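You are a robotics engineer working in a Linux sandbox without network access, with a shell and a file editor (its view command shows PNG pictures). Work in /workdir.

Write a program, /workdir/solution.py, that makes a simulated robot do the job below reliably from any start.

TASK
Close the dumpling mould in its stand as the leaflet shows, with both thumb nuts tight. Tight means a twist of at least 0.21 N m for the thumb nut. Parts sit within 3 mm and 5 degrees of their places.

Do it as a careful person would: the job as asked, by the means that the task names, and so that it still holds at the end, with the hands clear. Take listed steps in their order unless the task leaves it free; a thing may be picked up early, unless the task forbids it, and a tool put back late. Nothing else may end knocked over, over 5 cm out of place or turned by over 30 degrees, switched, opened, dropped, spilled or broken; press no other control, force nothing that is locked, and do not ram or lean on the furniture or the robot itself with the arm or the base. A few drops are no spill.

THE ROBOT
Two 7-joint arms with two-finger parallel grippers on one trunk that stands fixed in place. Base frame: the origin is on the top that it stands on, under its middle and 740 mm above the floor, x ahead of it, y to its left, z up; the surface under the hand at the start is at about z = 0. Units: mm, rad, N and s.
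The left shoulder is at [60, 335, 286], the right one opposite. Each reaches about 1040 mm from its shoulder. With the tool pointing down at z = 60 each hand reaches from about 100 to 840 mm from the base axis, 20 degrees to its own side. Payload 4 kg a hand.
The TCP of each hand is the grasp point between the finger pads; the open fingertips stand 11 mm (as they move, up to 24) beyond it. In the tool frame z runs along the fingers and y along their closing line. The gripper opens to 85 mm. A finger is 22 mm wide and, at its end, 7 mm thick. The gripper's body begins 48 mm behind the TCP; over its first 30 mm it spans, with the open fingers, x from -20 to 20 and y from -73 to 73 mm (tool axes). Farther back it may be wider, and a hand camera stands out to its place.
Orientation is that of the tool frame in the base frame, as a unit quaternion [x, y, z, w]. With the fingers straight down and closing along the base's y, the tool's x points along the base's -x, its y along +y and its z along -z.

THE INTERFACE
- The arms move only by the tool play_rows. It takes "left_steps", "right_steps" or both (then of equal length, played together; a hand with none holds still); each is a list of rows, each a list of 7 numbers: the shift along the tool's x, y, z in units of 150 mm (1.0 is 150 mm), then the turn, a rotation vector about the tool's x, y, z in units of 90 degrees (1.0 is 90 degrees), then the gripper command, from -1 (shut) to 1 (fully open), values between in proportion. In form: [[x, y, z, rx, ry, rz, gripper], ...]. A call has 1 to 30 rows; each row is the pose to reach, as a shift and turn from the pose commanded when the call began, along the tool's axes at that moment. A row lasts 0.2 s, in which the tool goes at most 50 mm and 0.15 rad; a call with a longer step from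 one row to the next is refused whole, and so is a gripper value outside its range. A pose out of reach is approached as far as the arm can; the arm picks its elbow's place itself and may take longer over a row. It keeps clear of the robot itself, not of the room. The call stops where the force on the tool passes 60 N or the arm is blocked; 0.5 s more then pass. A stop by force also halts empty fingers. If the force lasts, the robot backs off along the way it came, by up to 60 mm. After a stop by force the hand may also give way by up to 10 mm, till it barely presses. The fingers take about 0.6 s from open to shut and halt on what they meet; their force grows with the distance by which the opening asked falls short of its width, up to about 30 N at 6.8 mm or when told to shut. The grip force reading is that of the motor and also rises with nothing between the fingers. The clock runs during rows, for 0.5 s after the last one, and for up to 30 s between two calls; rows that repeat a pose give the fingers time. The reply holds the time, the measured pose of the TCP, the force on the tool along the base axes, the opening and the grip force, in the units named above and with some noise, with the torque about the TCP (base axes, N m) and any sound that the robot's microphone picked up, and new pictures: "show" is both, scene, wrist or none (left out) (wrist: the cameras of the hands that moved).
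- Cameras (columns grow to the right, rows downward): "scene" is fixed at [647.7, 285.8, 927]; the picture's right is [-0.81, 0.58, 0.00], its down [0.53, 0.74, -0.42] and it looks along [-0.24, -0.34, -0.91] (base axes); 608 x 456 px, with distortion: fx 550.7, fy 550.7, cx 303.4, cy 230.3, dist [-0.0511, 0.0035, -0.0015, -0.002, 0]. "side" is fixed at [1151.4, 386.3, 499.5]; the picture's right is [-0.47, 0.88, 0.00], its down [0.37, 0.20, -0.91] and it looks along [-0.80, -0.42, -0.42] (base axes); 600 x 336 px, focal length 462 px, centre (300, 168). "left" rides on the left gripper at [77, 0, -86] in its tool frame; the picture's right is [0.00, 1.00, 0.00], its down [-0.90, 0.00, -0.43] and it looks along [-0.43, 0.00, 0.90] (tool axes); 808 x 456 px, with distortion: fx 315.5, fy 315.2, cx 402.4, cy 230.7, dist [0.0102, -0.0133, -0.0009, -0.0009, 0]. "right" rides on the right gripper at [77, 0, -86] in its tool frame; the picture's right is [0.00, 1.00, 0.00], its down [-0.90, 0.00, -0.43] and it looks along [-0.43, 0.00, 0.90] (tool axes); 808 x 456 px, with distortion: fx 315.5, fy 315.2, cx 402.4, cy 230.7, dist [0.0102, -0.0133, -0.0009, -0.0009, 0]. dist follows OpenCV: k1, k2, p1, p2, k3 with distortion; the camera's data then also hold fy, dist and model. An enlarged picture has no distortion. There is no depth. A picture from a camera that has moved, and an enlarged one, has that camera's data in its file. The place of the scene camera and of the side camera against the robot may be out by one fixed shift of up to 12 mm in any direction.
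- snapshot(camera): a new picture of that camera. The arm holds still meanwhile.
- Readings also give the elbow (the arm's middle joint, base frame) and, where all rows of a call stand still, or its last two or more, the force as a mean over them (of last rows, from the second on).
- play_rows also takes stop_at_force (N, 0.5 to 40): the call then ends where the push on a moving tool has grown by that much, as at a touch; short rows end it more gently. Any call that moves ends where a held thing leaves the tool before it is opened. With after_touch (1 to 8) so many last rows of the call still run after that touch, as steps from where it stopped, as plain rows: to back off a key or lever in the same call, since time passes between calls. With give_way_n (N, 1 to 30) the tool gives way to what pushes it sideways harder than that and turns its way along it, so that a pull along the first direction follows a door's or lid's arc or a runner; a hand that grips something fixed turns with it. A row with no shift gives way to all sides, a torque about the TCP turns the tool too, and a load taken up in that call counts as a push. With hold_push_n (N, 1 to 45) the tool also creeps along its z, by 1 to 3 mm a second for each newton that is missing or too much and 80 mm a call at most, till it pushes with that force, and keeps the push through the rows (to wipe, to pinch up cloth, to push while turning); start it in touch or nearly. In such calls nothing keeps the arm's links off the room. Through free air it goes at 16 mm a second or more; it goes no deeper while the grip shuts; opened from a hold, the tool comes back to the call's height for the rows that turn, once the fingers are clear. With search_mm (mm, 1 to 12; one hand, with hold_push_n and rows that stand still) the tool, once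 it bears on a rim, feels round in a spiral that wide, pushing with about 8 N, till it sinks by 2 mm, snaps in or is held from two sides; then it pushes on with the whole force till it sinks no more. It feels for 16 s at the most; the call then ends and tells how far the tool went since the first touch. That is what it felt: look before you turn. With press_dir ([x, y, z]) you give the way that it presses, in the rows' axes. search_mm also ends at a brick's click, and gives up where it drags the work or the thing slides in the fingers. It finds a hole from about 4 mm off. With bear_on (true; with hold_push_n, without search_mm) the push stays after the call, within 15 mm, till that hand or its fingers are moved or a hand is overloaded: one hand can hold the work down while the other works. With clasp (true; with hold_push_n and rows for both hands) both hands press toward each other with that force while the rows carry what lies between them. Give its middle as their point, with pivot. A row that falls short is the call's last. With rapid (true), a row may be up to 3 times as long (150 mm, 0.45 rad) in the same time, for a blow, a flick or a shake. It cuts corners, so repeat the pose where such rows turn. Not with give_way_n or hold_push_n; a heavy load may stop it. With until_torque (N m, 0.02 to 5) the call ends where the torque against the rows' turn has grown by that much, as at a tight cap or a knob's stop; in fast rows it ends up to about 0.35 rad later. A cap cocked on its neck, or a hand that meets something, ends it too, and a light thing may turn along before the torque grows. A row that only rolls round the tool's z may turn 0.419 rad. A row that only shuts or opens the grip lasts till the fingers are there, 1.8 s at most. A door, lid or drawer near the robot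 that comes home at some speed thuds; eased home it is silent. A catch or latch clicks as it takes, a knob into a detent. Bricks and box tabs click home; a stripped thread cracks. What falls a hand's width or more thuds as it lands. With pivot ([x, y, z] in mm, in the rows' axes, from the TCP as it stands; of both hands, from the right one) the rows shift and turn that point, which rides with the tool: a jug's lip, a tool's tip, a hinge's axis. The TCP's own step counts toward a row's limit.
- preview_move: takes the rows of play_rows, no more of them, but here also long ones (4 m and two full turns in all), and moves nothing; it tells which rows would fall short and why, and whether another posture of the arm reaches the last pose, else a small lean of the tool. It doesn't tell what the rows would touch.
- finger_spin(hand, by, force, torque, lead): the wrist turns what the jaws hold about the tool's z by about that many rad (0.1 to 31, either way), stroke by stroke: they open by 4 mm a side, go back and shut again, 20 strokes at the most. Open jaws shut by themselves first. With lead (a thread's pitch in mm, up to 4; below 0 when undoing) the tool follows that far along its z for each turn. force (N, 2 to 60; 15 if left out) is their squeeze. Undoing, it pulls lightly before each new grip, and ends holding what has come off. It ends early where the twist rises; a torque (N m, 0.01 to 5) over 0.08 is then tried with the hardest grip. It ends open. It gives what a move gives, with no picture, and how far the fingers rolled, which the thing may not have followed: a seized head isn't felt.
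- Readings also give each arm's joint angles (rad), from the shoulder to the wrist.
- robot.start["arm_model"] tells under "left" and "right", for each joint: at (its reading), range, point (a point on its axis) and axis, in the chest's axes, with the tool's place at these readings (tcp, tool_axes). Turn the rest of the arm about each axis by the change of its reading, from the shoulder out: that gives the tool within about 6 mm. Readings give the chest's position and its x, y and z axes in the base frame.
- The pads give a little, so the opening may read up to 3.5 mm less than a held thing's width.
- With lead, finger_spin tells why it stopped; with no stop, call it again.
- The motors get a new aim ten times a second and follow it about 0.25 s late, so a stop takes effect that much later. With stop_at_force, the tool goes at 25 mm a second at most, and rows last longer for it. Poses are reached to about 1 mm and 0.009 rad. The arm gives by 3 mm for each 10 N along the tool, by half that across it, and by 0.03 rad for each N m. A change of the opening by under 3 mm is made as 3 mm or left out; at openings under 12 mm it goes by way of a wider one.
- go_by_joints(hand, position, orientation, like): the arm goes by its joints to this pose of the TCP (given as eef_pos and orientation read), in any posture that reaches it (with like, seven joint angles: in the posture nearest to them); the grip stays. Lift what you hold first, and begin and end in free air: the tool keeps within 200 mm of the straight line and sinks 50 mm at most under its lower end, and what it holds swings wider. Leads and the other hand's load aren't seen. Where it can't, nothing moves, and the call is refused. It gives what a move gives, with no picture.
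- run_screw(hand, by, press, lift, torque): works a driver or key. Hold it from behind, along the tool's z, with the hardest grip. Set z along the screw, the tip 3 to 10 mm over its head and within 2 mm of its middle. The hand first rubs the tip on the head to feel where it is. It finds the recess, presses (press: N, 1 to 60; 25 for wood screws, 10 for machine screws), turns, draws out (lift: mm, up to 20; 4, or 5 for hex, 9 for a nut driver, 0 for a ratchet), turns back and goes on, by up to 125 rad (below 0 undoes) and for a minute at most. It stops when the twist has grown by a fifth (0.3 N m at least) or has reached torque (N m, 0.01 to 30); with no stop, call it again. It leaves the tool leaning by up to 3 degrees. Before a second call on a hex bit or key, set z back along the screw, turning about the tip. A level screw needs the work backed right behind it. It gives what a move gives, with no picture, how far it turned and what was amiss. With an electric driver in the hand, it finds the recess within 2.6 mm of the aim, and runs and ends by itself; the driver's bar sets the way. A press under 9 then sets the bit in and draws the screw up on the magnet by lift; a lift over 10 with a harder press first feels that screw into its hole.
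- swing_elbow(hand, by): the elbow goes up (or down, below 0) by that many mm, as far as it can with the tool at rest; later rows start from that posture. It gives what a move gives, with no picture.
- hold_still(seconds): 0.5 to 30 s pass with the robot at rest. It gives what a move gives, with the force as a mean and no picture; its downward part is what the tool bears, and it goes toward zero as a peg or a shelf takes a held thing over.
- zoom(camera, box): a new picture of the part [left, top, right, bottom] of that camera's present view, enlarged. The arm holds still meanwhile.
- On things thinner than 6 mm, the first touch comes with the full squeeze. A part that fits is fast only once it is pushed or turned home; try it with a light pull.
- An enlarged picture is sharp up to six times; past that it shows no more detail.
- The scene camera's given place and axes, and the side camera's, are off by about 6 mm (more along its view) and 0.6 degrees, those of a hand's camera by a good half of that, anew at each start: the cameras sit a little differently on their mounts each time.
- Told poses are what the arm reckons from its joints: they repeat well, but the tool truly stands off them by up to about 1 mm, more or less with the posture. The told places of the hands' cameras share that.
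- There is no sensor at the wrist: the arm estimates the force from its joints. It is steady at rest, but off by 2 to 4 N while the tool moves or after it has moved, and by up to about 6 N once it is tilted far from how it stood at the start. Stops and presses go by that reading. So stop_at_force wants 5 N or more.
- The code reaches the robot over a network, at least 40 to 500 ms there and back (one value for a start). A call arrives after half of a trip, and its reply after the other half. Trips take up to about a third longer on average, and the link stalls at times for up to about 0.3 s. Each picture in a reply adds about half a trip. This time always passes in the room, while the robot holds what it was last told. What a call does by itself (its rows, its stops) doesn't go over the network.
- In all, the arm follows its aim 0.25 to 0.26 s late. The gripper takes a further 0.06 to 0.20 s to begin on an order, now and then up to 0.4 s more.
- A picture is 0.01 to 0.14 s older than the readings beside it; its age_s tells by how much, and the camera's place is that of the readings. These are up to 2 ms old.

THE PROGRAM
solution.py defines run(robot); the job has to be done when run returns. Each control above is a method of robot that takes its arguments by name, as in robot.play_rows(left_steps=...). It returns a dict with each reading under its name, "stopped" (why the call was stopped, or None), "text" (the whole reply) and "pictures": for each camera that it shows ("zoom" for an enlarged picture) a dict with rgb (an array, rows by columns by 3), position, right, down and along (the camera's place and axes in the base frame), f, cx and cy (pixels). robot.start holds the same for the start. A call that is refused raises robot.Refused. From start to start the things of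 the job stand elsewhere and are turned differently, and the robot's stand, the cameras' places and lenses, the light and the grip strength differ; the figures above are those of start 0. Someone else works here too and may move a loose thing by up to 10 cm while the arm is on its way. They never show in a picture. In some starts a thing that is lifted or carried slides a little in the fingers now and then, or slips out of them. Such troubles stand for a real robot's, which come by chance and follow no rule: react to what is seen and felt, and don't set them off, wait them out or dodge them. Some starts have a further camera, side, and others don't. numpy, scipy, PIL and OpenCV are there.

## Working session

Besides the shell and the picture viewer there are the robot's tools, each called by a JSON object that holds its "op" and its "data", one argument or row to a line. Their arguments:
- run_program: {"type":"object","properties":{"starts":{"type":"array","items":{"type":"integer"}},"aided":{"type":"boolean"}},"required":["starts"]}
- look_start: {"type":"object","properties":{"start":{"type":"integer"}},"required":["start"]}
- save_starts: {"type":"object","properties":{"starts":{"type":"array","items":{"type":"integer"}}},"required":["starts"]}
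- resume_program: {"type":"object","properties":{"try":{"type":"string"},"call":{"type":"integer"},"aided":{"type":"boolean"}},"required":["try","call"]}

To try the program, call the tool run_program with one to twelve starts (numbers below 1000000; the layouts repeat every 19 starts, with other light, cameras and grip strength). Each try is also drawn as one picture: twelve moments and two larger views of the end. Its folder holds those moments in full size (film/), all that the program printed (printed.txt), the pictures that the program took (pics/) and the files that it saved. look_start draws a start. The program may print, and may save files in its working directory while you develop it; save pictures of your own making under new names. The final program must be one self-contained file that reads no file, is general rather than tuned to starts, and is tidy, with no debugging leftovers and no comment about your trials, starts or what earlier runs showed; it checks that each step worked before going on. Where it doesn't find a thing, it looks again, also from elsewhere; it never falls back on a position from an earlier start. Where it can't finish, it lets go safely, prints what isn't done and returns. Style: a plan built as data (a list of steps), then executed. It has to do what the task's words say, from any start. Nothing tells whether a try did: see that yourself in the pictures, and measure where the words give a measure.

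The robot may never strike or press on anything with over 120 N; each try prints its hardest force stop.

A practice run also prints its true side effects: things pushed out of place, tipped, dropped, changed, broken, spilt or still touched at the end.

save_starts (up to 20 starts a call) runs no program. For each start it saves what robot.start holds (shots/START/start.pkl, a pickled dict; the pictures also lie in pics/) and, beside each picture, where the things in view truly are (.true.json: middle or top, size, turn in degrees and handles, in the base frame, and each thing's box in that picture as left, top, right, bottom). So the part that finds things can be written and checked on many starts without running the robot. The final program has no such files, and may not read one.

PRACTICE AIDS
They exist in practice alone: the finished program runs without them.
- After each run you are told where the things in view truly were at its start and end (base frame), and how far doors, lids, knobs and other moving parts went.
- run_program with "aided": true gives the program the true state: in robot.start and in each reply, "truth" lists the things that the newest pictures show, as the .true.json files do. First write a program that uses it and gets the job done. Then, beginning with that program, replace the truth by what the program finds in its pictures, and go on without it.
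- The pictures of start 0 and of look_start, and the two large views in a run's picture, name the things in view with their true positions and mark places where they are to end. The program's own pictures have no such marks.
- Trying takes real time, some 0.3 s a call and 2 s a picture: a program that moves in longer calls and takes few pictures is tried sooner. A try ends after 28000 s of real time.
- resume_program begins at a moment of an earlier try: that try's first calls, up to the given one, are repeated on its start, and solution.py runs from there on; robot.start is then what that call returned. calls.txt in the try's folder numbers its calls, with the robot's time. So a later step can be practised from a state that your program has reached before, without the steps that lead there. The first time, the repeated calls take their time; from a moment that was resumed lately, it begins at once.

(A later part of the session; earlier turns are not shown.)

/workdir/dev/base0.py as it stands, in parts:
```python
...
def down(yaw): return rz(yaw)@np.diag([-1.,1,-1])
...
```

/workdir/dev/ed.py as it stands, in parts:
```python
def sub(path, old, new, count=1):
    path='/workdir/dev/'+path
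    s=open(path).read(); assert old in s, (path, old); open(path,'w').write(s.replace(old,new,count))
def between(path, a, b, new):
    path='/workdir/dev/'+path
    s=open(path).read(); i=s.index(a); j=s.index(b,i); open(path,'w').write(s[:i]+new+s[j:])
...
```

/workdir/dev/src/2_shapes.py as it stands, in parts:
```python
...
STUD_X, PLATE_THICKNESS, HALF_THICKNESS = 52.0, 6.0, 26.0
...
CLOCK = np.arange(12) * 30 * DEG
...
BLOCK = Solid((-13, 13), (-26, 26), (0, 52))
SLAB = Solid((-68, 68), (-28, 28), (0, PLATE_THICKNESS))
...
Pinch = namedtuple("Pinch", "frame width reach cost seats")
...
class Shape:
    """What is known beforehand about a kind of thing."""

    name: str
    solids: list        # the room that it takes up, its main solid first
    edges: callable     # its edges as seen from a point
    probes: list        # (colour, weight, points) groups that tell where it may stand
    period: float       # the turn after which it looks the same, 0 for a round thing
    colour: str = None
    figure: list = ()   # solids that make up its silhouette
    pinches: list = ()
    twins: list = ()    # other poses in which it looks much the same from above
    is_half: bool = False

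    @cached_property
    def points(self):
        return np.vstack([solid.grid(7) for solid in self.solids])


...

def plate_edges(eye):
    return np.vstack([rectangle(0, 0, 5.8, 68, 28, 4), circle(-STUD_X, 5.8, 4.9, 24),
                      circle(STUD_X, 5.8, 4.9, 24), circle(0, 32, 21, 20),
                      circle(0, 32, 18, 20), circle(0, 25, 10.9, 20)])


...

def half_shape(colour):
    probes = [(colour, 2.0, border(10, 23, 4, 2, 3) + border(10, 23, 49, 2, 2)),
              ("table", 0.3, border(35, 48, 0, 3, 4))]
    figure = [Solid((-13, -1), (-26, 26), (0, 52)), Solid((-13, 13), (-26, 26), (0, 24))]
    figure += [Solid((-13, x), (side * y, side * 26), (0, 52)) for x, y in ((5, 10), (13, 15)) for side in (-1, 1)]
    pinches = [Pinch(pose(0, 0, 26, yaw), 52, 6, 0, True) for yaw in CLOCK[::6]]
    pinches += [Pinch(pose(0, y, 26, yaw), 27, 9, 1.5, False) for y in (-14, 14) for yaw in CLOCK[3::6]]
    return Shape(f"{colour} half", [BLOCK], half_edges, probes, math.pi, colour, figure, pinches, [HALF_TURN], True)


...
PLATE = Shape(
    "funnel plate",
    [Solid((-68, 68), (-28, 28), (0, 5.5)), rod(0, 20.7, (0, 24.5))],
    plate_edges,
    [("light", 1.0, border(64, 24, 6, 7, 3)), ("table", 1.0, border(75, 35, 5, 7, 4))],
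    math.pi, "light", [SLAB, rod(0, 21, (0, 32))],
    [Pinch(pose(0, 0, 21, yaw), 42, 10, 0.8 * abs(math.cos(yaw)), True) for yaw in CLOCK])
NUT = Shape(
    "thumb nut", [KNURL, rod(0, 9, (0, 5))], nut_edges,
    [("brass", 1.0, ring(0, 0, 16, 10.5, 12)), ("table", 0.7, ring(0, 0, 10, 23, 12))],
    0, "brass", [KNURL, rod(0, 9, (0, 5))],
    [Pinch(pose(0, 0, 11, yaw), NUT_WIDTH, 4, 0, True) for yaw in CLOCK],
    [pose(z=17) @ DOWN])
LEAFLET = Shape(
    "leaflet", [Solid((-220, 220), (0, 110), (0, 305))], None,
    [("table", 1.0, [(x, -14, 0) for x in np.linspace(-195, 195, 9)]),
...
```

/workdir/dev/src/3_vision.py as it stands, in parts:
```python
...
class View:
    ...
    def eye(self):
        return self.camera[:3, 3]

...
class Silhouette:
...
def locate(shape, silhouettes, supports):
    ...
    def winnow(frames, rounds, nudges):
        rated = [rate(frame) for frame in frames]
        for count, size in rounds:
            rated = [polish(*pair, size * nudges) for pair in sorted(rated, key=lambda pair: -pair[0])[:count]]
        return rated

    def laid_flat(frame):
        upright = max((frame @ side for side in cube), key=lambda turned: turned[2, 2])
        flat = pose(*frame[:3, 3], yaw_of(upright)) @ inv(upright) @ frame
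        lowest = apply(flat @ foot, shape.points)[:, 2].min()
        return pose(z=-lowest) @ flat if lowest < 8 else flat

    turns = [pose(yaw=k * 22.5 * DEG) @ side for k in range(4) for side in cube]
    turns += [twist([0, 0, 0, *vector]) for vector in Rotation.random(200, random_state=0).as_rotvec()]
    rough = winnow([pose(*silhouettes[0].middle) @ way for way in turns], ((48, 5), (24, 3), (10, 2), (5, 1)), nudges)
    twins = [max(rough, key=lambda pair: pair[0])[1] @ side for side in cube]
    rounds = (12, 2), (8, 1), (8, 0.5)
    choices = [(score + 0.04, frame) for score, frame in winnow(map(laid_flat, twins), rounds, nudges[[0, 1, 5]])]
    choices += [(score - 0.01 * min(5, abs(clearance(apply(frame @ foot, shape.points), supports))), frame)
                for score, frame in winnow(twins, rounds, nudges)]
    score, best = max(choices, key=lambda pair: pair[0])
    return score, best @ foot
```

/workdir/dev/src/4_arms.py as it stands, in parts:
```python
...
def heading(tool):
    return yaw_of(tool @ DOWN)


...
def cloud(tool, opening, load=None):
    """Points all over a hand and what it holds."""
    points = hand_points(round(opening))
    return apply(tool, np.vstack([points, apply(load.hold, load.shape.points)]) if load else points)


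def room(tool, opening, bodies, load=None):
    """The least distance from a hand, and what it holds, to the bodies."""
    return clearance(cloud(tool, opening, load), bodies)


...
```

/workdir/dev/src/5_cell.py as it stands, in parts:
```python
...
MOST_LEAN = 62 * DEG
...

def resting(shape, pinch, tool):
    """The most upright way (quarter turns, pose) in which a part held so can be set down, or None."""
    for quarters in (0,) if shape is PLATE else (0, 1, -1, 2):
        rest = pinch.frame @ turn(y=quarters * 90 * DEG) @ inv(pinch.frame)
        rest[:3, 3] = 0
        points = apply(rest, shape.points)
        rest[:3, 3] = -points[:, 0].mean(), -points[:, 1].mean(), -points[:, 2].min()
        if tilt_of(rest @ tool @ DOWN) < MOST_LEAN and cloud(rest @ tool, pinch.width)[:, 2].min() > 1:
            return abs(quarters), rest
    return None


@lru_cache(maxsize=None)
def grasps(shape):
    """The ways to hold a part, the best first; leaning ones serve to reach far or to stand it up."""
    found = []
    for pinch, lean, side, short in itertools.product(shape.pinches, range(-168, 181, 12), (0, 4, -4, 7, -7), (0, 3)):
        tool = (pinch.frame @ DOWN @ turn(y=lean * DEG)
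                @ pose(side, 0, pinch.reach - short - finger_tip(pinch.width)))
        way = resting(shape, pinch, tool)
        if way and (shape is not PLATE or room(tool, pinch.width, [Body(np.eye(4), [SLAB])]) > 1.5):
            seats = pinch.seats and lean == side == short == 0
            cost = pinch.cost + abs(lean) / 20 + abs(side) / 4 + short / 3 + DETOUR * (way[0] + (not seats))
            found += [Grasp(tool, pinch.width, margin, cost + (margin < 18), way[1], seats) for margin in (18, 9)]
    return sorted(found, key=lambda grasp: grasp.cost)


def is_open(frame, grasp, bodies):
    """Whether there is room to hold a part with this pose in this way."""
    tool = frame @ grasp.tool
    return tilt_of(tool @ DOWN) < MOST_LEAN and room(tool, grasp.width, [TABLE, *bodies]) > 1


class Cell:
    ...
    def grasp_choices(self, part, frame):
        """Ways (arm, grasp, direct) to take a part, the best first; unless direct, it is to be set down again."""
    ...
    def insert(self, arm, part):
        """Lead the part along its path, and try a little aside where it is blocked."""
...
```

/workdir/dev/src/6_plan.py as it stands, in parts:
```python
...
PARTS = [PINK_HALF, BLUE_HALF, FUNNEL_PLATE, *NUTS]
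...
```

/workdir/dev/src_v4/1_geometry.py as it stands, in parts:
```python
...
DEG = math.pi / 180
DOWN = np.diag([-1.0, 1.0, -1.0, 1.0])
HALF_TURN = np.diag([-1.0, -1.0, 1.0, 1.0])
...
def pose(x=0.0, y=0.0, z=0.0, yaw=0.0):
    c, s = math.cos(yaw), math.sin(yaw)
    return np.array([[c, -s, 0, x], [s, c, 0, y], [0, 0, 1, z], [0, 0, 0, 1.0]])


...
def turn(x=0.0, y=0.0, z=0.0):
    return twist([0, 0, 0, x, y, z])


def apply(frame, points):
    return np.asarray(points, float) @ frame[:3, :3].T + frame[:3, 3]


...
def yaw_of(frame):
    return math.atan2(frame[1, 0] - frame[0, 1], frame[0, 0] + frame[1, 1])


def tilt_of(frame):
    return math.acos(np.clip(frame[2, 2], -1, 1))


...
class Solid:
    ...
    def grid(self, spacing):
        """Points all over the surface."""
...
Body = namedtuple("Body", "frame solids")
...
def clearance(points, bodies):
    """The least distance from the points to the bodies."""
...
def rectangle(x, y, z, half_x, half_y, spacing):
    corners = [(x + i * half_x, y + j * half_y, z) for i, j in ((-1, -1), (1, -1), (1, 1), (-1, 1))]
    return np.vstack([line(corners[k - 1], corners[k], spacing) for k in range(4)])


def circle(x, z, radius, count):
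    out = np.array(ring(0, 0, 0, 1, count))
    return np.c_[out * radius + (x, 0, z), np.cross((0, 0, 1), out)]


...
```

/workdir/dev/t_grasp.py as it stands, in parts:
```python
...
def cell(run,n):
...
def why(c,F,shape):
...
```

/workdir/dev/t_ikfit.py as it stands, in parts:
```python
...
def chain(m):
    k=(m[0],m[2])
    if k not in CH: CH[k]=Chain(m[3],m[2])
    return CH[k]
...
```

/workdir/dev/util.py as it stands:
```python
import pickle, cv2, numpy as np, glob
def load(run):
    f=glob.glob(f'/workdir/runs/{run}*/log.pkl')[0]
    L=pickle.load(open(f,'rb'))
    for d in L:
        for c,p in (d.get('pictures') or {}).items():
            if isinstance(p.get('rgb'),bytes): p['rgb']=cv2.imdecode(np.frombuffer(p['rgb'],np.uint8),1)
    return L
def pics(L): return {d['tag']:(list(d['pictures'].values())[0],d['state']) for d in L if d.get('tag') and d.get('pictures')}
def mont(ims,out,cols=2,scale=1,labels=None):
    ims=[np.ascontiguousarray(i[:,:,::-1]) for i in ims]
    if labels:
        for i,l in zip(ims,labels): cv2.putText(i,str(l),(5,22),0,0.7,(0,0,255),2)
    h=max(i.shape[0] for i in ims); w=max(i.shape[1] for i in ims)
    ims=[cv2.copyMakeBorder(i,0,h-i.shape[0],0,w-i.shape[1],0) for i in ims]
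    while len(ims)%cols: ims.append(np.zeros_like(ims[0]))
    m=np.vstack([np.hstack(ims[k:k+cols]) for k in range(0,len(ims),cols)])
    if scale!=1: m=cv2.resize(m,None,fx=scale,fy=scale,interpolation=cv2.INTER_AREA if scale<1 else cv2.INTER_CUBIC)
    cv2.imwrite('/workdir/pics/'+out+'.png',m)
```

```bash
cd /workdir/dev; cp -r src src_v5; cat t_pic.py; cat t_grasp.py; cat t_loc.py; cat faults.py par.py; ls /workdir/runs | grep 028; tail -30 /workdir/runs/028_start231/trace.txt | cut -c1-200
```

```text
import sys; from util import *
run=sys.argv[1]; L=load(run); P=pics(L); ns=list(map(int,sys.argv[2].split(',')))
box=list(map(int,sys.argv[3].split(','))) if len(sys.argv)>3 else None
ims=[P[n][0]['rgb'] for n in ns]
if box: ims=[cv2.resize(i[box[1]:box[3],box[0]:box[2]],None,fx=box[4],fy=box[4],interpolation=cv2.INTER_CUBIC) for i in ims]
mont(ims,'a',cols=int(sys.argv[4]) if len(sys.argv)>4 else 2,labels=ns)
import sys,re,glob,collections; sys.path.insert(0,'/workdir'); import solution as S, numpy as np, pickle
np.set_printoptions(suppress=True,precision=2,linewidth=200)
def cell(run,n):
    f='/workdir/runs/'+run; L={d['n']:d for d in pickle.load(open(f+'/log.pkl','rb'))}; st=pickle.load(open(f+'/start.pkl','rb'))
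    class R: start=st
    c=S.Cell(R,S.PARTS); tx=open(f+'/trace.txt').read()
    v=list(map(float,re.search(r'find_leaflet\(\) -> \[(.*?)\]',tx)[1].split())); c.leaflet=S.pose(*v[:3],v[3]*S.DEG)
    for m in re.finditer(r'\[(\d+) t\d+\] sight_stand\(.*-> Fit\(\[(.*?)\]',tx):
        if int(m[1])<=n: v=list(map(float,m[2].split())); c.stand=S.pose(*v[:2],0,v[3]*S.DEG)
    for a in c.arms: a.note(L[n]['state']); a.aim=a.tool
    return c,L
def frame(mid,up,shape,side=(0,0,1)):
    z=np.array(up,float); z/=np.linalg.norm(z); x=np.array(side,float); x-=z*(x@z); x/=np.linalg.norm(x); F=np.eye(4); F[:3,:3]=np.c_[x,np.cross(z,x),z]; F[:3,3]=mid; return F@S.pose(*-shape.solids[0].middle)
def why(c,F,shape):
    C=collections.Counter(); ok=[]
    for g in S.grasps(shape):
        tool=F@g.tool
        if S.tilt_of(tool@S.DOWN)>S.MOST_LEAN: continue
        if not S.is_open(F,g,[]): C['table']+=1; continue
        if not S.is_open(F,g,c.obstacles(F)): C['things']+=1; continue
        for a in c.arms:
            if not S.is_open(F,g,a.neighbours): C['robot']+=1
            elif a.chain.posture(tool) is None: C['kin']+=1
            elif a.wrist_at(tool,c.obstacles(F)+a.neighbours) is None: C['limb']+=1
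            elif not c.pick_choice(a,F,g): C['way']+=1
            else: C['ok']+=1; ok.append((a.hand,round(g.cost,1),round(S.tilt_of(tool@S.DOWN)/S.DEG)))
    print(dict(C),ok[:8])
if __name__=='__main__':
    c,L=cell('028_start237',100)
    for s in (1,-1): why(c,frame((176,8,13),(np.cos(2.79),np.sin(2.79),0),S.PINK,(0,0,s)),S.PINK)
import sys,re,glob; sys.path.insert(0,'/workdir'); import solution as S, numpy as np, pickle, time
from util import *
np.set_printoptions(suppress=True,precision=2,linewidth=200)
for run in sys.argv[1:]:
    f=glob.glob(f'/workdir/runs/{run}')[0]; L=load(run); lines=open(f+'/trace.txt').read().split('\n')
    mounts={}; 
    st=pickle.load(open(f+'/start.pkl','rb'))
    stand=leaf=None
    for l in lines:
        m=re.search(r'find_leaflet\(\) -> \[(.*?)\]',l)
        if m: v=list(map(float,m[1].split())); leaf=S.pose(*v[:3],v[3]*S.DEG)
        m=re.search(r'calibrate\((\w+)\) -> None \[(.*?)\] \[(.*?)\] \[(.*?)\]',l)
        if m:
            mounts[m[1]]=np.r_[list(map(float,m[2].split())),np.array(list(map(float,m[3].split())))*S.DEG]; v=list(map(float,m[4].split())); stand=S.pose(*v[:3],v[3]*S.DEG)
        m=re.search(r'\[(\d+) t\d+\] study\((\w+), ([\w ]+), \[(.*?)\]\) -> (.*)',l)
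        if m:
            n=int(m[1]); hand=m[2]; shape={s.name:s for s in (S.PINK,S.BLUE,S.PLATE,S.NUT)}[m[3]]; mid=np.array(list(map(float,m[4].split()))[:3])
            ds=[d for d in L if d['n']<=n and d.get('pictures')][-4:]
            views=[]
            for d in ds:
                s=d['state']; T=S.pose(*s[hand+'_eef_pos']); T[:3,:3]=S.Rotation.from_quat(s[hand+'_orientation']).as_matrix()
                if hand in d['pictures']: views.append(S.View(d['pictures'][hand],mounts[hand],[S.Body(T,S.gripper(s[hand+'_finger_gap']))]))
            known=[S.body(S.LEAFLET,leaf),S.body(S.STAND,stand)]
            alike=S.grown([S.Body(stand,S.POSTS)],1.5)
            mid=S.blot(shape,views,mid,60,np.arange(2,110,4.),alike)[1]
            t=time.process_time()
            sc,fr=S.locate(shape,[S.Silhouette(v,shape,mid,known,alike) for v in views],[S.TABLE,*known])
            if shape is S.PLATE:
                for v in views:
                    for z in (0,-5):
                        r=S.fit(shape,v,fr@S.pose(z=z),S.ANY_WAY,known,reach=8); print('    ',f'{r.quality:.2f}',r.count,S.apply(r.frame,(0,0,16)),S.yaw_of(r.frame)/S.DEG,S.tilt_of(r.frame)/S.DEG)
            tr=[(x['centre'],x['yaw'],x['tilt']) for x in ds[-1]['truth'] if x['name'][:4]==shape.name[:4]]
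            tr=min(tr,key=lambda x:np.linalg.norm(np.array(x[0])-mid)) if tr else None
            print(run,n,shape.name,f'{sc:.2f}',S.apply(fr,shape.solids[0].middle),fr[:3,2],'truth',tr,f'{time.process_time()-t:.1f}s')

# ---- fault injection
import random as _rnd
_DROPS={}; _follow=Arm.follow; _lowered=lowered; _R=[None]
def lowered(arm,route,bodies):
    return route if _R[0].random()<HIGH else _lowered(arm,route,bodies)
def _f(arm,poses):
    if _R[0] is None: _R[0]=_rnd.Random(float(arm.robot.start['left_eef_pos'][0])+SEED)
    r=_R[0]
    if arm.load and len(poses)>5:
        name=arm.load.shape.name; n=_DROPS.get(name,0)
        if n<(2 if name=='thumb nut' else 1) and r.random()<CHANCE:
            _DROPS[name]=n+1; k=r.randrange(len(poses)//3,len(poses)); w=arm.load.grasp.width; arm.load=None
            P=(poses+poses[-1:]*3)[:k+3]
            arm.play(P,[0]*(k-1)+[w+25]*4); arm.grip(0) if arm.tool[2,3]>120 else None
            raise Trouble(f'INJECTED drop of the {name} at {_show(arm.tool@DOWN)}')
    return _follow(arm,poses)
Arm.follow=_f
HIGH,CHANCE,SEED=0.6,0.8,1
028_start0
028_start1
028_start2
028_start231
028_start232
028_start234
028_start237
028_start238
028_start239
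028_start240
028_start242
028_start246
  [394 t511] reach(right) -> True at [516.   -78.   145.3  124.21   0.23] q [ 0.7   0.66  0.33  1.49 -0.24  1.03 -1.28] droop 4 gap 50.0
    best_of -> Fit([552.51 -44.44   0.    32.66   0.  ] q0.23 n47) (0.0s)
    best_of -> Fit([482.59 -90.06   0.    33.76   0.  ] q0.11 n22) (0.0s)
    best_of -> Fit([ 307.39 -187.44    0.02   -0.      0.  ] q0.99 n79) (0.1s)
    best_of -> Fit([295.55 -71.86   0.    -0.     0.  ] q0.54 n22) (0.1s)
    best_of -> Fit([ 327.76 -180.58   17.    162.99  180.  ] q0.41 n41) (0.1s)
  [395 t511] refresh(_, [515.98 -77.75]) -> ((thumb nut, [ 307.39 -187.44    0.02   -0.      0.  ])) 
  [395 t511] inspect(right, funnel plate, [515.98 -77.75   0.   124.01   0.  ]) -> None 
  [397 t514] reach(right) -> True at [ 555.2  -135.7   145.3   124.05    0.11] q [ 0.56  0.68  0.33  1.45 -0.24  1.05 -1.16] droop 5 gap 70.0
  [400 t518] reach(right) -> True at [ 574.2   -38.5   144.2  -145.81    0.26] q [ 0.5   0.8  -0.04  1.18  0.04  1.16  0.06] droop 0 gap 70.0
  [403 t522] reach(right) -> True at [476.3  -19.8  145.1  -56.21   0.16] q [ 0.37  0.69 -0.45  1.48  0.33  1.04  1.26] droop 11 gap 70.0
  [406 t526] reach(right) -> True at [ 457.9  -116.4   144.8    33.97    0.16] q [-0.07  0.7  -0.9   1.72  0.63  1.04  2.68] droop 41 gap 70.0
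    blot -> (0.83, [519.98 -77.75  26.  ]) (0.2s)
    locate -> (0.84, [546.98 -61.25  26.25  32.99   0.  ]) (1.3s)
      truth [([547.0, -62.0, 16.0], 33.0, 180)] mine [546.98 -61.25  29.  ] up [-0.  0.  1.]
    best_of -> Fit([547.86 -62.21  25.09  33.85   0.53] q0.73 n149) (0.3s)
  [407 t526] study(right, funnel plate, [515.98 -77.75  20.  ]) -> [547.86 -62.21  25.09  33.85   0.53] 
  [410 t535] reach(right) -> True at [548.1  -62.8   96.1  -55.95   0.72] q [ 0.46  0.79 -0.07  1.37  0.05  0.99  1.63] droop 1 gap 59.9
  [410 t535] approach(funnel plate, [547.86 -62.21  25.09  33.85   0.53]) -> (right, Grasp([  0.     0.    32.83 -90.     0.  ] w42 m18 c0.0), True) 
  [411 t535] check_unmoved(right, funnel plate, [547.86 -62.21  25.09  33.85   0.53]) -> [547.96 -62.07  25.17  33.82   0.52] 
  [413 t540] feel([548.21 -62.24  58.   -56.18   0.52]) -> True err [-0.11  0.74 -0.5 ] F [0.1, -1.0, 0.8]
  [414 t540] check_unmoved(right, funnel plate, [547.96 -62.07  25.17  33.82   0.52]) -> [547.88 -62.07  25.22  33.89   0.51] 
  [415 t542] pick(right, funnel plate, [547.86 -62.21  25.09  33.85   0.53], Grasp([  0.     0.    32.83 -90.     0.  ] w42 m18 c0.0)) !! the fingers missed the funnel plate
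  [415 t542] place(funnel plate) !! the fingers missed the funnel plate
Could not lay the funnel plate on: the fingers missed the funnel plate.
  [417 t544] recover(None) -> None 
  [421 t555] reach(right) -> True at [ 318.3  -659.1   379.9  -136.46    0.26] q [-0.51  0.26  0.56  1.35 -0.14  1.56  1.81] droop 3 gap 10.1
Not done: lay the funnel plate on.
Not done: start the first thumb nut.
Not done: start the second thumb nut.
```

```bash
cd /workdir/dev; python3 t_pic.py 028_start231 398,401,404,407; python3 - <<'E'
from util import *
L=load('028_start231'); print(sorted(pics(L))[-12:])
E
```

```text
[379, 382, 385, 391, 392, 395, 398, 401, 404, 407, 411, 414]
```

View /workdir/pics/a.png

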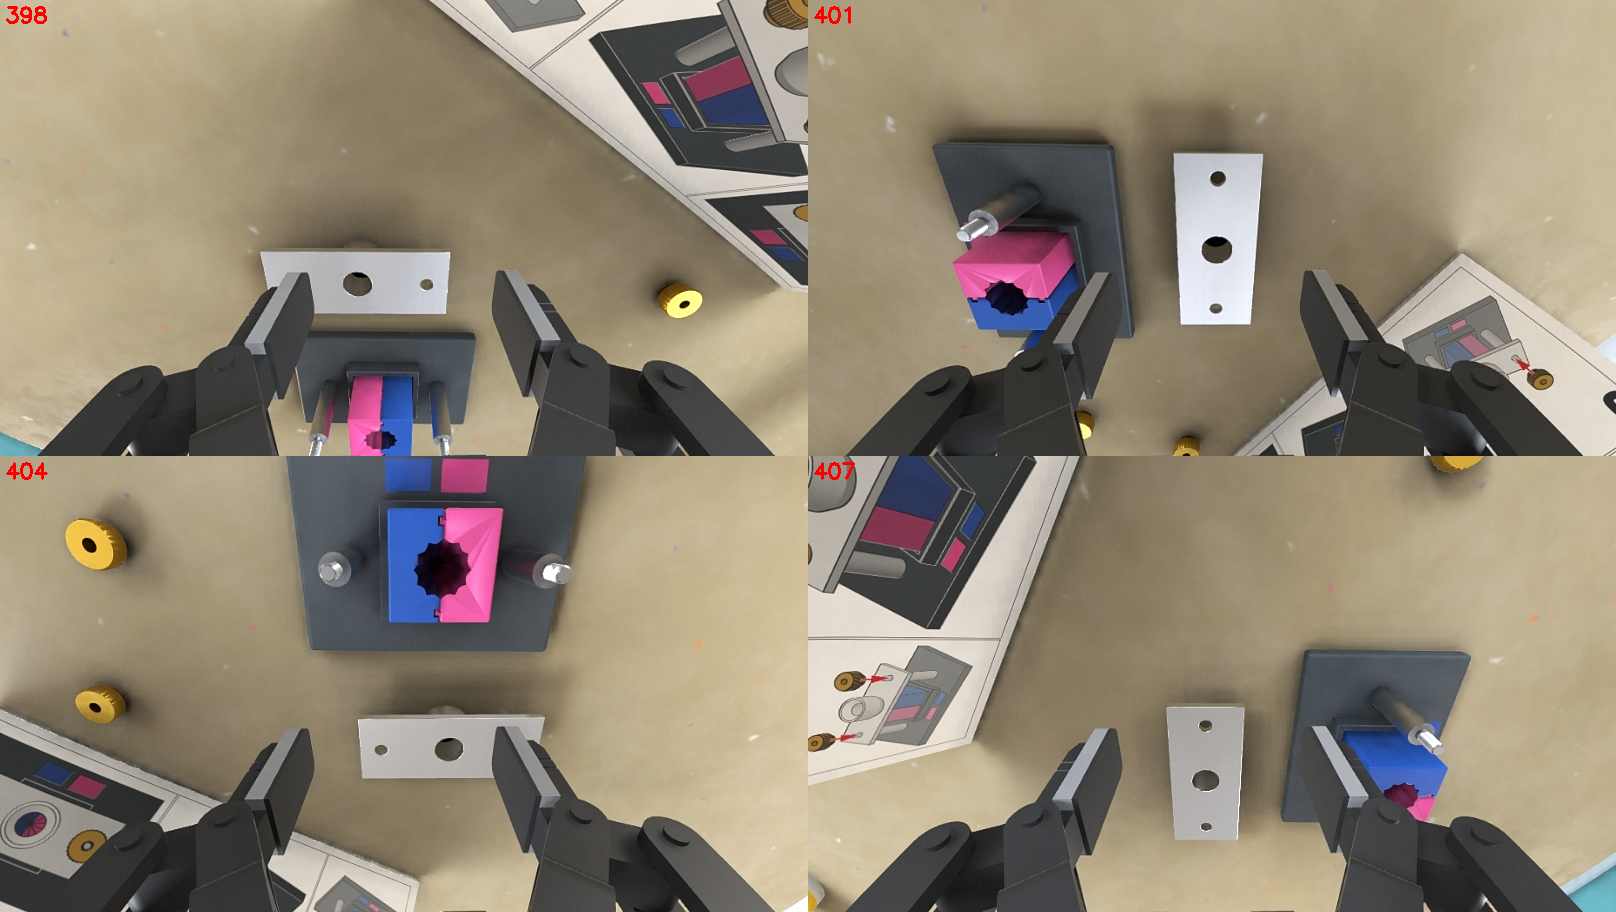

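```bash
cd /workdir/dev; cat ed.py; cat > /tmp/e1.py <<'E'
import sys; sys.path.insert(0,'/workdir/dev')
from ed import *
sub(S,'(0, 110), (0, 305))','(0, 110), (0, 325))')
sub(S,'''    twins: list = ()    # other poses in which it looks much the same from above
''','''    stances: list = ()  # turns with which it can be set down, in groups by the tumbles that are still to go
    twins: list = ()    # other poses in which it looks much the same from above
''')
sub(S,'''        return np.vstack([solid.grid(7) for solid in self.solids])
''','''        return np.vstack([solid.grid(7) for solid in self.solids] + [solid.corners for solid in self.figure])
''')
sub(S,'''def plate_edges(eye):
''','''def plate_edges(eye):
    if eye[2] < 0:
        return np.vstack([rectangle(0, 0, 0, 68, 28, 4), circle(-STUD_X, 0, 4.9, 24),
                          circle(STUD_X, 0, 4.9, 24), circle(0, 0, 10.9, 24)])
''')
sub(S,'''    return Shape(f"{colour} half", [BLOCK], half_edges, probes, math.pi, colour, figure, pinches, [HALF_TURN], True)
''','''    pinches += [Pinch(pose(0, y, 26) @ turn(x=side * 90 * DEG), 52, 6, 2, False) for y in (-14, 14) for side in (-1, 1)]
    return Shape(f"{colour} half", [BLOCK], half_edges, probes, math.pi, colour, figure, pinches,
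                 block_stances(CLOCK[::3]), [HALF_TURN], is_half=True)
''')
sub(S,'''def half_shape(colour):
''','''def block_stances(sides):
    return [[np.eye(4)], [turn(x=90 * DEG) @ pose(yaw=yaw) for yaw in sides], [DOWN]]


def half_shape(colour):
''')
sub(S,'''    [Pinch(pose(0, 0, 21, yaw), 42, 10, 0.8 * abs(math.cos(yaw)), True) for yaw in CLOCK])
''','''    [Pinch(pose(0, 0, 21, yaw), 42, 10, 0.8 * abs(math.cos(yaw)), True) for yaw in CLOCK]
    + [Pinch(pose(0, 0, 3, yaw), 56, 4, 3, False) for yaw in CLOCK[::6]],
    # Upright; on its side; so far from upside down that it tips on to its side; upside down.
    [[turn(x=side * angle * DEG) for side in (-1, 1)] for angle in (0, 105, 132, 180)])
''')
sub(S,'''    [pose(z=17) @ DOWN])
''','''    block_stances(CLOCK), [pose(z=17) @ DOWN])
''')
between(C,'def resting(shape, pinch, tool):','@lru_cache(maxsize=None)\ndef grasps','''def resting(shape, tool, width):
    """The most upright way (tumbles to go, pose) in which a part held so can be set down, or None."""
    for tumbles, stances in enumerate(shape.stances):
        for stance in sorted(stances, key=lambda stance: (stance @ tool)[2, 2]):
            if tilt_of(stance @ tool @ DOWN) > MOST_LEAN:
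                break
            points = apply(stance, shape.points)
            rest = pose(*-points[:, :2].mean(0), -points[:, 2].min()) @ stance
            if cloud(rest @ tool, width + 10)[:, 2].min() > 1:
                return tumbles, rest
    return None


''')
sub(C,'''        way = resting(shape, pinch, tool)
        if way and (shape is not PLATE or room(tool, pinch.width, [Body(np.eye(4), [SLAB])]) > 1.5):''','''        way = resting(shape, tool, pinch.width)
        if way and (shape is not PLATE or room(tool, pinch.width + 4, [Body(np.eye(4), [SLAB])]) > 1.5):''')
sub(V,'''        upright = max((frame @ side for side in cube), key=lambda turned: turned[2, 2])
        flat = pose(*frame[:3, 3], yaw_of(upright)) @ inv(upright) @ frame
''','''        stance = max(itertools.chain(*shape.stances), key=lambda stance: stance[2] @ frame[2])
        flat = pose(*frame[:3, 3], yaw_of(frame @ inv(stance))) @ stance
''')
sub(V,'''    choices += [(score - 0.01 * min(5, abs(clearance(apply(frame @ foot, shape.points), supports))), frame)
                for score, frame in winnow(twins, rounds, nudges)]
    score, best = max(choices, key=lambda pair: pair[0])
''','''    choices += winnow(twins, rounds, nudges)
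    score, best = max(((score - 0.01 * min(5, abs(clearance(apply(frame @ foot, shape.points), supports))), frame)
                       for score, frame in choices), key=lambda pair: pair[0])
''')
E
python3 /tmp/e1.py; ./build.sh final; grep -n "def resting" -A 16 src/5_cell.py | head -30
```

```text
def sub(path, old, new, count=1):
    path='/workdir/dev/'+path
    s=open(path).read(); assert old in s, (path, old); open(path,'w').write(s.replace(old,new,count))
def between(path, a, b, new):
    path='/workdir/dev/'+path
    s=open(path).read(); i=s.index(a); j=s.index(b,i); open(path,'w').write(s[:i]+new+s[j:])
G,S,V,A,C,P=('src/'+n+'.py' for n in('1_geometry','2_shapes','3_vision','4_arms','5_cell','6_plan'))
1725 ../solution.py
35:def resting(shape, tool, width):
36-    """The most upright way (tumbles to go, pose) in which a part held so can be set down, or None."""
37-    for tumbles, stances in enumerate(shape.stances):
38-        for stance in sorted(stances, key=lambda stance: (stance @ tool)[2, 2]):
39-            if tilt_of(stance @ tool @ DOWN) > MOST_LEAN:
40-                break
41-            points = apply(stance, shape.points)
42-            rest = pose(*-points[:, :2].mean(0), -points[:, 2].min()) @ stance
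43-            if cloud(rest @ tool, width + 10)[:, 2].min() > 1:
44-                return tumbles, rest
45-    return None
46-
47-
48-@lru_cache(maxsize=None)
49-def grasps(shape):
50-    """The ways to hold a part, the best first; leaning ones serve to reach far or to stand it up."""
51-    found = []
```

```bash
cd /workdir/dev; cat > /tmp/t1.py <<'E'
from t_grasp import *
import time
for sh in (S.PINK,S.PLATE,S.NUT):
    t=time.process_time(); G=S.grasps(sh); print(sh.name,len(G),f'{time.process_time()-t:.1f}s',collections.Counter((g.width,round(S.tilt_of(g.rest)/S.DEG),g.seats) for g in G))
c,L=cell('028_start237',100)
for s in (1,-1): why(c,frame((176,8,13),(np.cos(2.79),np.sin(2.79),0),S.PINK,(0,0,s)),S.PINK)
c,L=cell('028_start231',407); c.seated=S.PARTS[:2]
F=S.pose(547,-62,32,33*S.DEG)@S.DOWN
why(c,F,S.PLATE)
for arm,g,d in list(S.itertools.islice(c.grasp_choices(S.FUNNEL_PLATE,F),3)): print(arm.hand,g.width,g.margin,g.cost,S.tilt_of(g.rest)/S.DEG,S.tilt_of(F@g.tool@S.DOWN)/S.DEG,S.cloud(g.rest@g.tool,66)[:,2].min())
F=S.pose(400,-100,0,0.3)@[g.rest for g in S.grasps(S.PLATE) if abs(S.tilt_of(g.rest)/S.DEG-105)<1][0]
why(c,F,S.PLATE)
for arm,g,d in list(S.itertools.islice(c.grasp_choices(S.FUNNEL_PLATE,F),3)): print(arm.hand,g.width,g.margin,g.cost,S.tilt_of(g.rest)/S.DEG,S.tilt_of(F@g.tool@S.DOWN)/S.DEG)
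E
cp /tmp/t1.py t_new.py; python3 t_new.py; python3 t_loc.py 028_start231 028_start2 028_start242 2>&1 | grep -v "^     " | cut -c1-200 | tail -30
```

```text
pink half 5840 0.4s Counter({(52, 90, False): 2848, (27, 90, False): 984, (27, 0, False): 792, (27, 180, False): 536, (52, 0, False): 392, (52, 180, False): 284, (52, 0, True): 4})
funnel plate 2312 1.7s Counter({(42, 0, False): 1656, (56, 180, False): 216, (56, 132, False): 168, (42, 105, False): 152, (56, 0, False): 96, (42, 0, True): 24})
thumb nut 6408 0.7s Counter({(30, 90, False): 3768, (30, 0, False): 1704, (30, 180, False): 912, (30, 0, True): 24})
{'table': 288, 'things': 170, 'robot': 1132, 'way': 202, 'ok': 56, 'kin': 22} [('left', 19.6, 6), ('right', 19.6, 6), ('left', 20.0, 30), ('right', 20.0, 30), ('left', 20.0, 30), ('right', 20.0, 30), ('right', 20.0, 30), ('left', 20.4, 18)]
{'table': 288, 'things': 170, 'robot': 1132, 'kin': 22, 'way': 202, 'ok': 56} [('right', 17.0, 30), ('right', 18.0, 30), ('right', 18.0, 30), ('right', 18.6, 18), ('right', 19.0, 30), ('right', 19.0, 30), ('right', 19.4, 18), ('left', 19.6, 6)]
{'ok': 492, 'kin': 276} [('left', 29.4, 12), ('right', 29.4, 12), ('left', 29.4, 12), ('right', 29.4, 12), ('left', 29.4, 12), ('right', 29.4, 12), ('left', 29.4, 12), ('right', 29.4, 12)]
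left 56 18 29.4 132.0 11.999999999999956 2.3182694572733027
left 56 18 29.4 132.0 11.999999999999956 2.3182694572733027
right 56 18 29.4 132.0 11.999999999999956 2.3182694572733027
{'things': 30, 'table': 30, 'kin': 48, 'ok': 80} [('right', 15.6, 33), ('right', 15.6, 33), ('right', 16.2, 21), ('right', 16.2, 21), ('right', 16.6, 33), ('right', 16.6, 33), ('right', 16.6, 33), ('right', 16.6, 33)]
right 42 18 16.2 105.0 20.999999999999986
right 42 18 15.6 105.0 33.0
right 42 18 16.2 105.0 20.999999999999986
numpy/_core/fromnumeric.py:3860: RuntimeWarning: Mean of empty slice.
  return _methods._mean(a, axis=axis, dtype=dtype,
numpy/_core/_methods.py:144: RuntimeWarning: invalid value encountered in scalar divide
  ret = ret.dtype.type(ret / rcount)
028_start231 166 funnel plate 0.90 [547.9  -62.3   29.25] [ 0. -0. -1.] truth ([547.0, -62.0, 16.0], 33.0, 180) 2.0s
028_start231 195 funnel plate 0.90 [547.83 -62.27  29.25] [-0.  0. -1.] truth ([547.0, -62.0, 16.0], 33.0, 180) 1.9s
028_start231 214 funnel plate 0.89 [548.33 -62.27  29.25] [-0.  0. -1.] truth ([547.0, -62.0, 16.0], 33.0, 180) 1.8s
028_start231 242 funnel plate 0.89 [547.96 -62.16  29.25] [ 0. -0. -1.] truth ([547.0, -62.0, 16.0], 33.0, 180) 1.9s
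028_start231 262 funnel plate 0.90 [547.96 -62.16  29.25] [ 0. -0. -1.] truth ([547.0, -62.0, 16.0], 33.0, 180) 2.0s
028_start231 281 funnel plate 0.87 [547.96 -61.66  29.25] [ 0. -0. -1.] truth ([547.0, -62.0, 16.0], 33.0, 180) 2.0s
028_start231 303 funnel plate 0.89 [548.96 -61.66  29.25] [-0.  0. -1.] truth ([547.0, -62.0, 16.0], 33.0, 180) 1.6s
028_start231 332 funnel plate 0.90 [547.73 -62.62  29.25] [ 0. -0. -1.] truth ([547.0, -62.0, 16.0], 33.0, 180) 1.6s
028_start231 351 funnel plate 0.90 [547.73 -62.62  29.25] [-0.  0. -1.] truth ([547.0, -62.0, 16.0], 33.0, 180) 2.0s
028_start231 379 funnel plate 0.89 [547.42 -63.11  29.25] [ 0. -0. -1.] truth ([547.0, -62.0, 16.0], 33.0, 180) 1.9s
028_start231 407 funnel plate 0.87 [546.98 -61.75  29.25] [ 0. -0. -1.] truth ([547.0, -62.0, 16.0], 33.0, 180) 1.8s
028_start2 60 pink half 0.51 [343.3  76.3   5. ] [ 0.52 -0.64  0.56] truth ([329.0, 48.0, 40.0], 110.0, 0) 3.1s
Traceback (most recent call last):
  File "/workdir/dev/t_loc.py", line 25, in <module>
    mid=S.blot(shape,views,mid,60,np.arange(2,110,4.),alike)[1]
  File "/workdir/solution.py", line 585, in blot
    votes = gaussian_filter(votes.reshape(points.shape[:3]) ** 2, shape.solids[0].half[1] / 8)
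ValueError: cannot reshape array of size 1 into shape (31,31,27)
```

```bash
cd /workdir/dev; cat > t_new.py <<'E'
from t_grasp import *
c,L=cell('028_start231',407); c.seated=S.PARTS[:2]
for ang in (105,132):
  R=[g.rest for g in S.grasps(S.PLATE) if abs(S.tilt_of(g.rest)/S.DEG-ang)<1][0]
  ways=[g for g in S.grasps(S.PLATE) if S.is_open(R,g,[])]
  print(ang,[(round(g.cost,1),round(S.tilt_of(g.rest)/S.DEG),round(S.tilt_of(R@g.tool@S.DOWN)/S.DEG),round(S.heading(R@g.tool)/S.DEG)) for g in ways[:14]])
R=[g.rest for g in S.grasps(S.PLATE) if abs(S.tilt_of(g.rest)/S.DEG-105)<1][0]
for xy in ((400,150),(330,0)):
  for yaw in range(0,360,45):
    F=S.pose(*xy,0,yaw*S.DEG)@R
    ch=list(S.itertools.islice(c.grasp_choices(S.FUNNEL_PLATE,F),1)); print(xy,yaw,F[:3,2],[(a.hand,round(g.cost,1),round(S.tilt_of(g.rest)/S.DEG)) for a,g,d in ch])
E
python3 t_new.py
```

```text
105 [(9.4, 0, 57, 90), (10.0, 0, 45, -90), (10.0, 0, 45, -90), (10.2, 0, 57, 90), (10.4, 0, 57, 90), (10.4, 0, 57, 90), (10.8, 0, 45, -90), (11.0, 0, 45, -90), (11.0, 0, 45, -90), (11.0, 0, 45, -90), (11.2, 0, 57, 90), (11.2, 0, 57, 90), (11.4, 0, 57, 90), (11.8, 0, 45, -90)]
132 [(15.6, 105, 60, 90), (16.2, 105, 48, 90), (16.6, 105, 60, 90), (16.6, 105, 60, 90), (16.6, 105, 60, 90), (17.2, 105, 48, 90), (17.2, 105, 48, 90), (17.2, 105, 48, 90), (17.2, 105, 48, -90), (17.4, 105, 60, 90), (17.6, 105, 60, 90), (17.6, 105, 60, 90), (17.6, 105, 60, 90), (17.8, 105, 36, 90)]
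(400, 150) 0 [ 0.    0.97 -0.26] [('left', 10.0, 0)]
(400, 150) 45 [-0.68  0.68 -0.26] [('right', 10.0, 0)]
(400, 150) 90 [-0.97  0.   -0.26] [('right', 10.0, 0)]
(400, 150) 135 [-0.68 -0.68 -0.26] [('left', 10.0, 0)]
(400, 150) 180 [-0.   -0.97 -0.26] [('right', 15.6, 105)]
(400, 150) 225 [ 0.68 -0.68 -0.26] [('right', 16.2, 105)]
(400, 150) 270 [ 0.97 -0.   -0.26] [('left', 9.4, 0)]
(400, 150) 315 [ 0.68  0.68 -0.26] [('left', 9.4, 0)]
(330, 0) 0 [ 0.    0.97 -0.26] [('right', 10.0, 0)]
(330, 0) 45 [-0.68  0.68 -0.26] [('right', 10.0, 0)]
(330, 0) 90 [-0.97  0.   -0.26] [('left', 16.2, 105)]
(330, 0) 135 [-0.68 -0.68 -0.26] [('left', 10.0, 0)]
(330, 0) 180 [-0.   -0.97 -0.26] [('left', 10.0, 0)]
(330, 0) 225 [ 0.68 -0.68 -0.26] [('right', 17.8, 105)]
(330, 0) 270 [ 0.97 -0.   -0.26] [('right', 16.2, 105)]
(330, 0) 315 [ 0.68  0.68 -0.26] [('left', 16.2, 105)]
```

```bash
cd /workdir/dev; cat devlog.py | cut -c1-220; cat build.sh; for r in 2 231 242 237; do echo == $r; grep -n "INJECTED\|Could not" /workdir/runs/028_start$r/trace.txt | head -6 | cut -c1-150; done
```

```text
# ---- development only
import pickle as _pk, time as _time
np.set_printoptions(suppress=True,precision=2,linewidth=200)
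_LOG=[]
def _show(F): return np.r_[F[:3,3],yaw_of(F)/DEG,tilt_of(F)/DEG]
class _Spy:
    def __init__(s,r): s._r=r; s.start=r.start; s.Refused=r.Refused; s.state={k:v for k,v in r.start.items() if k not in('pictures','text','truth')}; s.n=0; s.t=0; s.old={}
    def resume(s,run,upto):
        import glob
        folder=glob.glob(f'/workdir/runs/{run}*')[0]
        L=_pk.load(open(folder+'/log.pkl','rb'))
        s.start=_pk.load(open(folder+'/start.pkl','rb')) if glob.glob(folder+'/start.pkl') else _pk.load(open('/workdir/shots/'+folder.split('start')[-1]+'/start.pkl','rb'))
        s.old={d['n']:d for d in L if d['n']<=upto}
    def __getattr__(s,name):
        f=getattr(s._r,name)
        def g(**kw):
            if s.n+1 in s.old:
                d=s.old[s.n+1]; assert d['call']==name,(d['n'],d['call'],name)
                r=dict(d['state'],stopped=d['stopped'],text=d['text'] or '',truth=d['truth'],pictures={c:dict(p,rgb=cv2.imdecode(np.frombuffer(p['rgb'],np.uint8),1)) for c,p in d.get('pictures',{}).items()})
                if s.n+1==len(s.old): print('======== live from here')
            else:
                if s.n>globals().get('MAX_CALLS',1100) or _time.process_time()>globals().get('MAX_CPU',700): raise SystemError('experiment cap')
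                r=f(**kw)
            s.n+=1; s.t=r.get('t',s.t)
            if 'left_eef_pos' in r: s.state={k:v for k,v in r.items() if k not in('pictures','text','truth')}
            d={'call':name,'n':s.n,'kw':kw,'state':s.state,'stopped':r.get('stopped'),'truth':r.get('truth'),'text':r.get('text') if name!='play_rows' or r.get('stopped') or 'sound' in r.get('text','') or 'reach' in r.ge
            if r.get('pictures'):
                d['tag']=s.n; d['pictures']={c:dict(p,rgb=cv2.imencode('.png',p['rgb'])[1].tobytes()) for c,p in r['pictures'].items()}
            _LOG.append(d)
            if r.get('stopped'): print(f'      [{s.n}] STOPPED',r['stopped'][:150])
            for k in r:
                if 'sound' in k or 'heard' in k: print(f'      [{s.n}] {k}',r[k])
            return r
        return g
_SPY=[None]
def _fmt(x):
    if isinstance(x,Arm): return x.hand
    if isinstance(x,(Shape,Part)): return x.name
    if isinstance(x,Fit): return f'Fit({_show(x.frame)} q{x.quality:.2f} n{x.count})'
    if isinstance(x,Grasp): return f'Grasp({_show(x.tool@DOWN)} w{x.width} m{x.margin} c{x.cost:.1f})'
    if isinstance(x,Body): return f'Body({_show(x.frame)})'
    if isinstance(x,np.ndarray): return str(_show(x if x[2,2]>0 else x@DOWN)) if x.shape==(4,4) else str(x)
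    if isinstance(x,(list,tuple)): return '('+', '.join(_fmt(v) for v in x)+')'
    if isinstance(x,(float,np.floating)): return f'{x:.2f}'
    if isinstance(x,(int,str,bool,np.bool_)) or x is None: return str(x)
    return '_'
def _trace(cls,name,after=None):
    f=getattr(cls,name,None)
    if f is None: return
    def g(self,*a,**k):
        s=_SPY[0]; args=', '.join(_fmt(x) for x in (a[:1] if name=='reach' else a))
        try: r=f(self,*a,**k)
        except Trouble as e:
            print(f'  [{s.n} t{s.t:.0f}] {name}({args}) !! {e}'); raise
        print(f'  [{s.n} t{s.t:.0f}] {name}({args}) -> {_fmt(r)}', after(self,*a) if after else '')
        return r
    setattr(cls,name,g)
def _arm(c,arm,*a): return f'at {_show(arm.tool@DOWN)} q {arm.joints} droop {arm.chain.droop(arm.joints):.0f} gap {arm.gap}'
_trace(Cell,'find_leaflet')
_trace(Cell,'look_over',lambda c,_:_fmt(c.stand)+_fmt(c.loose))
_trace(Cell,'reach',_arm)
_trace(Cell,'calibrate',lambda c,arm:f'{arm.mount[:3]} {arm.mount[3:]/DEG} {_fmt(c.stand)}')
for _n in('sight_stand','refresh','inspect','approach','put_down','confirm','recover','place','insert','tighten','study','check_unmoved','overview','spot','has_got_in'): _trace(Cell,_n)
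_trace(Cell,'pick',_arm)
_trace(Arm,'unwind',lambda a:f'{a.joints}')
_cf=Arm.can_follow
def _c(arm,p):
    r=_cf(arm,p)
    if not r: print('    preview:',_LOG[-1]['text'][-260:])
    return r
Arm.can_follow=_c
_trace(Cell,'sight_load',lambda c,arm,v:f'hold {untwist(arm.load.hold@DOWN)[:3]} {untwist(DOWN@arm.load.hold)[3:]/DEG}')
_trace(Arm,'feel',lambda arm,t,*a:f'err {arm.tool[:3,3]-t[:3,3]} F {_SPY[0].state[arm.hand+"_force"]}')
for _n in('locate','blot','best_of'):
    def _w(f,_n=_n):
        def g(*a):
            t=_time.process_time(); r=f(*a)
            print(f'    {_n} -> {_fmt(r)} ({_time.process_time()-t:.1f}s)')
            if _n=='locate':
                tr=[d['truth'] for d in _LOG if d.get('truth')]
                if tr: print('      truth',[(x['centre'],x['yaw'],x['tilt']) for x in tr[-1] if x['name'][:4]==a[0].name[:4]],'mine',apply(r[1],a[0].solids[0].middle),'up',r[1][:3,2])
            return r
        return g
    globals()[_n]=_w(globals()[_n])
for _n in ('look_over','place','tighten','recover'):
    PLAN[:]=[s._replace(action=getattr(Cell,_n)) if s.action.__name__==_n else s for s in PLAN]
_roll=Arm.roll
def _r(arm,angle,**k):
    h=heading(arm.tool); t=arm.torque; r=_roll(arm,angle,**k)
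    if abs(angle)>.2: print(f'    roll {wrap(h-heading(arm.tool))/DEG:.0f} z {arm.tool[2,3]:.1f} T {t} {arm.torque} F {_SPY[0].state[arm.hand+"_force"]} q7 {arm.joints[6]:.2f}')
    else: print(f'    T {arm.torque}',end='')
    return r
Arm.roll=_r
_run=run
def run(robot):
    _SPY[0]=_Spy(robot); t0=_time.process_time()
    if 'RESUME' in globals(): _SPY[0].resume(*RESUME)
    _pk.dump(_SPY[0].start,open('start.pkl','wb'))
    import contextlib, io, sys
    out=open('trace.txt','w',buffering=1)
    try:
        with contextlib.redirect_stdout(out): _run(_SPY[0])
    except SystemError as e: print('CAPPED',e)
    finally:
        out.close(); print(''.join(l for l in open('trace.txt') if not l.startswith(' ')),end='')
        print('cpu',round(_time.process_time()-t0),'calls',_SPY[0].n)
        _pk.dump(_LOG,open('log.pkl','wb'))
#!/bin/bash
# build.sh [final | dev [extra files]]
cd /workdir/dev; mode=$1; shift
if [ "$mode" = final ]; then cat src/*.py > ../solution.py; else cat src/*.py "$@" devlog.py > ../solution.py; fi
python3 -m py_compile ../solution.py && wc -l ../solution.py; python3 -m pyflakes ../solution.py 2>/dev/null
== 2
35:  [33 t44] reach(left) !! INJECTED drop of the pink half at [305.4  108.8  120.8  171.62   0.26]
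36:  [33 t44] insert(left, pink half) !! INJECTED drop of the pink half at [305.4  108.8  120.8  171.62   0.26]
37:  [33 t44] place(pink half) !! INJECTED drop of the pink half at [305.4  108.8  120.8  171.62   0.26]
38:Could not put the pink half in the stand: INJECTED drop of the pink half at [305.4  108.8  120.8  171.62   0.26].
115:  [102 t131] reach(left) !! INJECTED drop of the blue half at [258.7   82.8  124.2  156.35   0.57]
116:  [102 t131] insert(left, blue half) !! INJECTED drop of the blue half at [258.7   82.8  124.2  156.35   0.57]
== 231
89:  [75 t111] reach(left) !! INJECTED drop of the blue half at [ 411.4    25.8   145.   -149.15    0.23]
90:  [75 t111] insert(left, blue half) !! INJECTED drop of the blue half at [ 411.4    25.8   145.   -149.15    0.23]
91:  [75 t111] place(blue half) !! INJECTED drop of the blue half at [ 411.4    25.8   145.   -149.15    0.23]
92:Could not slide the blue half down beside it: INJECTED drop of the blue half at [ 411.4    25.8   145.   -149.15    0.23].
170:  [141 t210] reach(right) !! INJECTED drop of the funnel plate at [460.7   38.9  131.7  123.18   0.11]
171:  [141 t210] insert(right, funnel plate) !! INJECTED drop of the funnel plate at [460.7   38.9  131.7  123.18   0.11]
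== 242
69:  [65 t92] reach(right) !! INJECTED drop of the blue half at [215.9   22.5  124.2  -67.16   0.26]
70:  [65 t92] insert(right, blue half) !! INJECTED drop of the blue half at [215.9   22.5  124.2  -67.16   0.26]
71:  [65 t92] place(blue half) !! INJECTED drop of the blue half at [215.9   22.5  124.2  -67.16   0.26]
72:Could not slide the blue half down beside it: INJECTED drop of the blue half at [215.9   22.5  124.2  -67.16   0.26].
150:Could not slide the blue half down beside it: the blue half has moved.
233:  [228 t329] reach(left) !! INJECTED drop of the funnel plate at [ 203.2    33.2   131.6  -161.      0.11]
== 237
36:  [30 t41] reach(left) !! INJECTED drop of the pink half at [281.3   78.    83.3  163.9    0.26]
37:  [30 t41] insert(left, pink half) !! INJECTED drop of the pink half at [281.3   78.    83.3  163.9    0.26]
38:  [30 t41] place(pink half) !! INJECTED drop of the pink half at [281.3   78.    83.3  163.9    0.26]
39:Could not put the pink half in the stand: INJECTED drop of the pink half at [281.3   78.    83.3  163.9    0.26].
68:Could not put the pink half in the stand: there is no way to take hold of the pink half.
92:Could not put the pink half in the stand: there is no way to take hold of the pink half.
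```

```bash
cd /workdir/dev; echo 'MAX_CALLS,MAX_CPU=1500,900' > caps.py; ./build.sh dev par.py faults.py caps.py
```

```text
1852 ../solution.py
```

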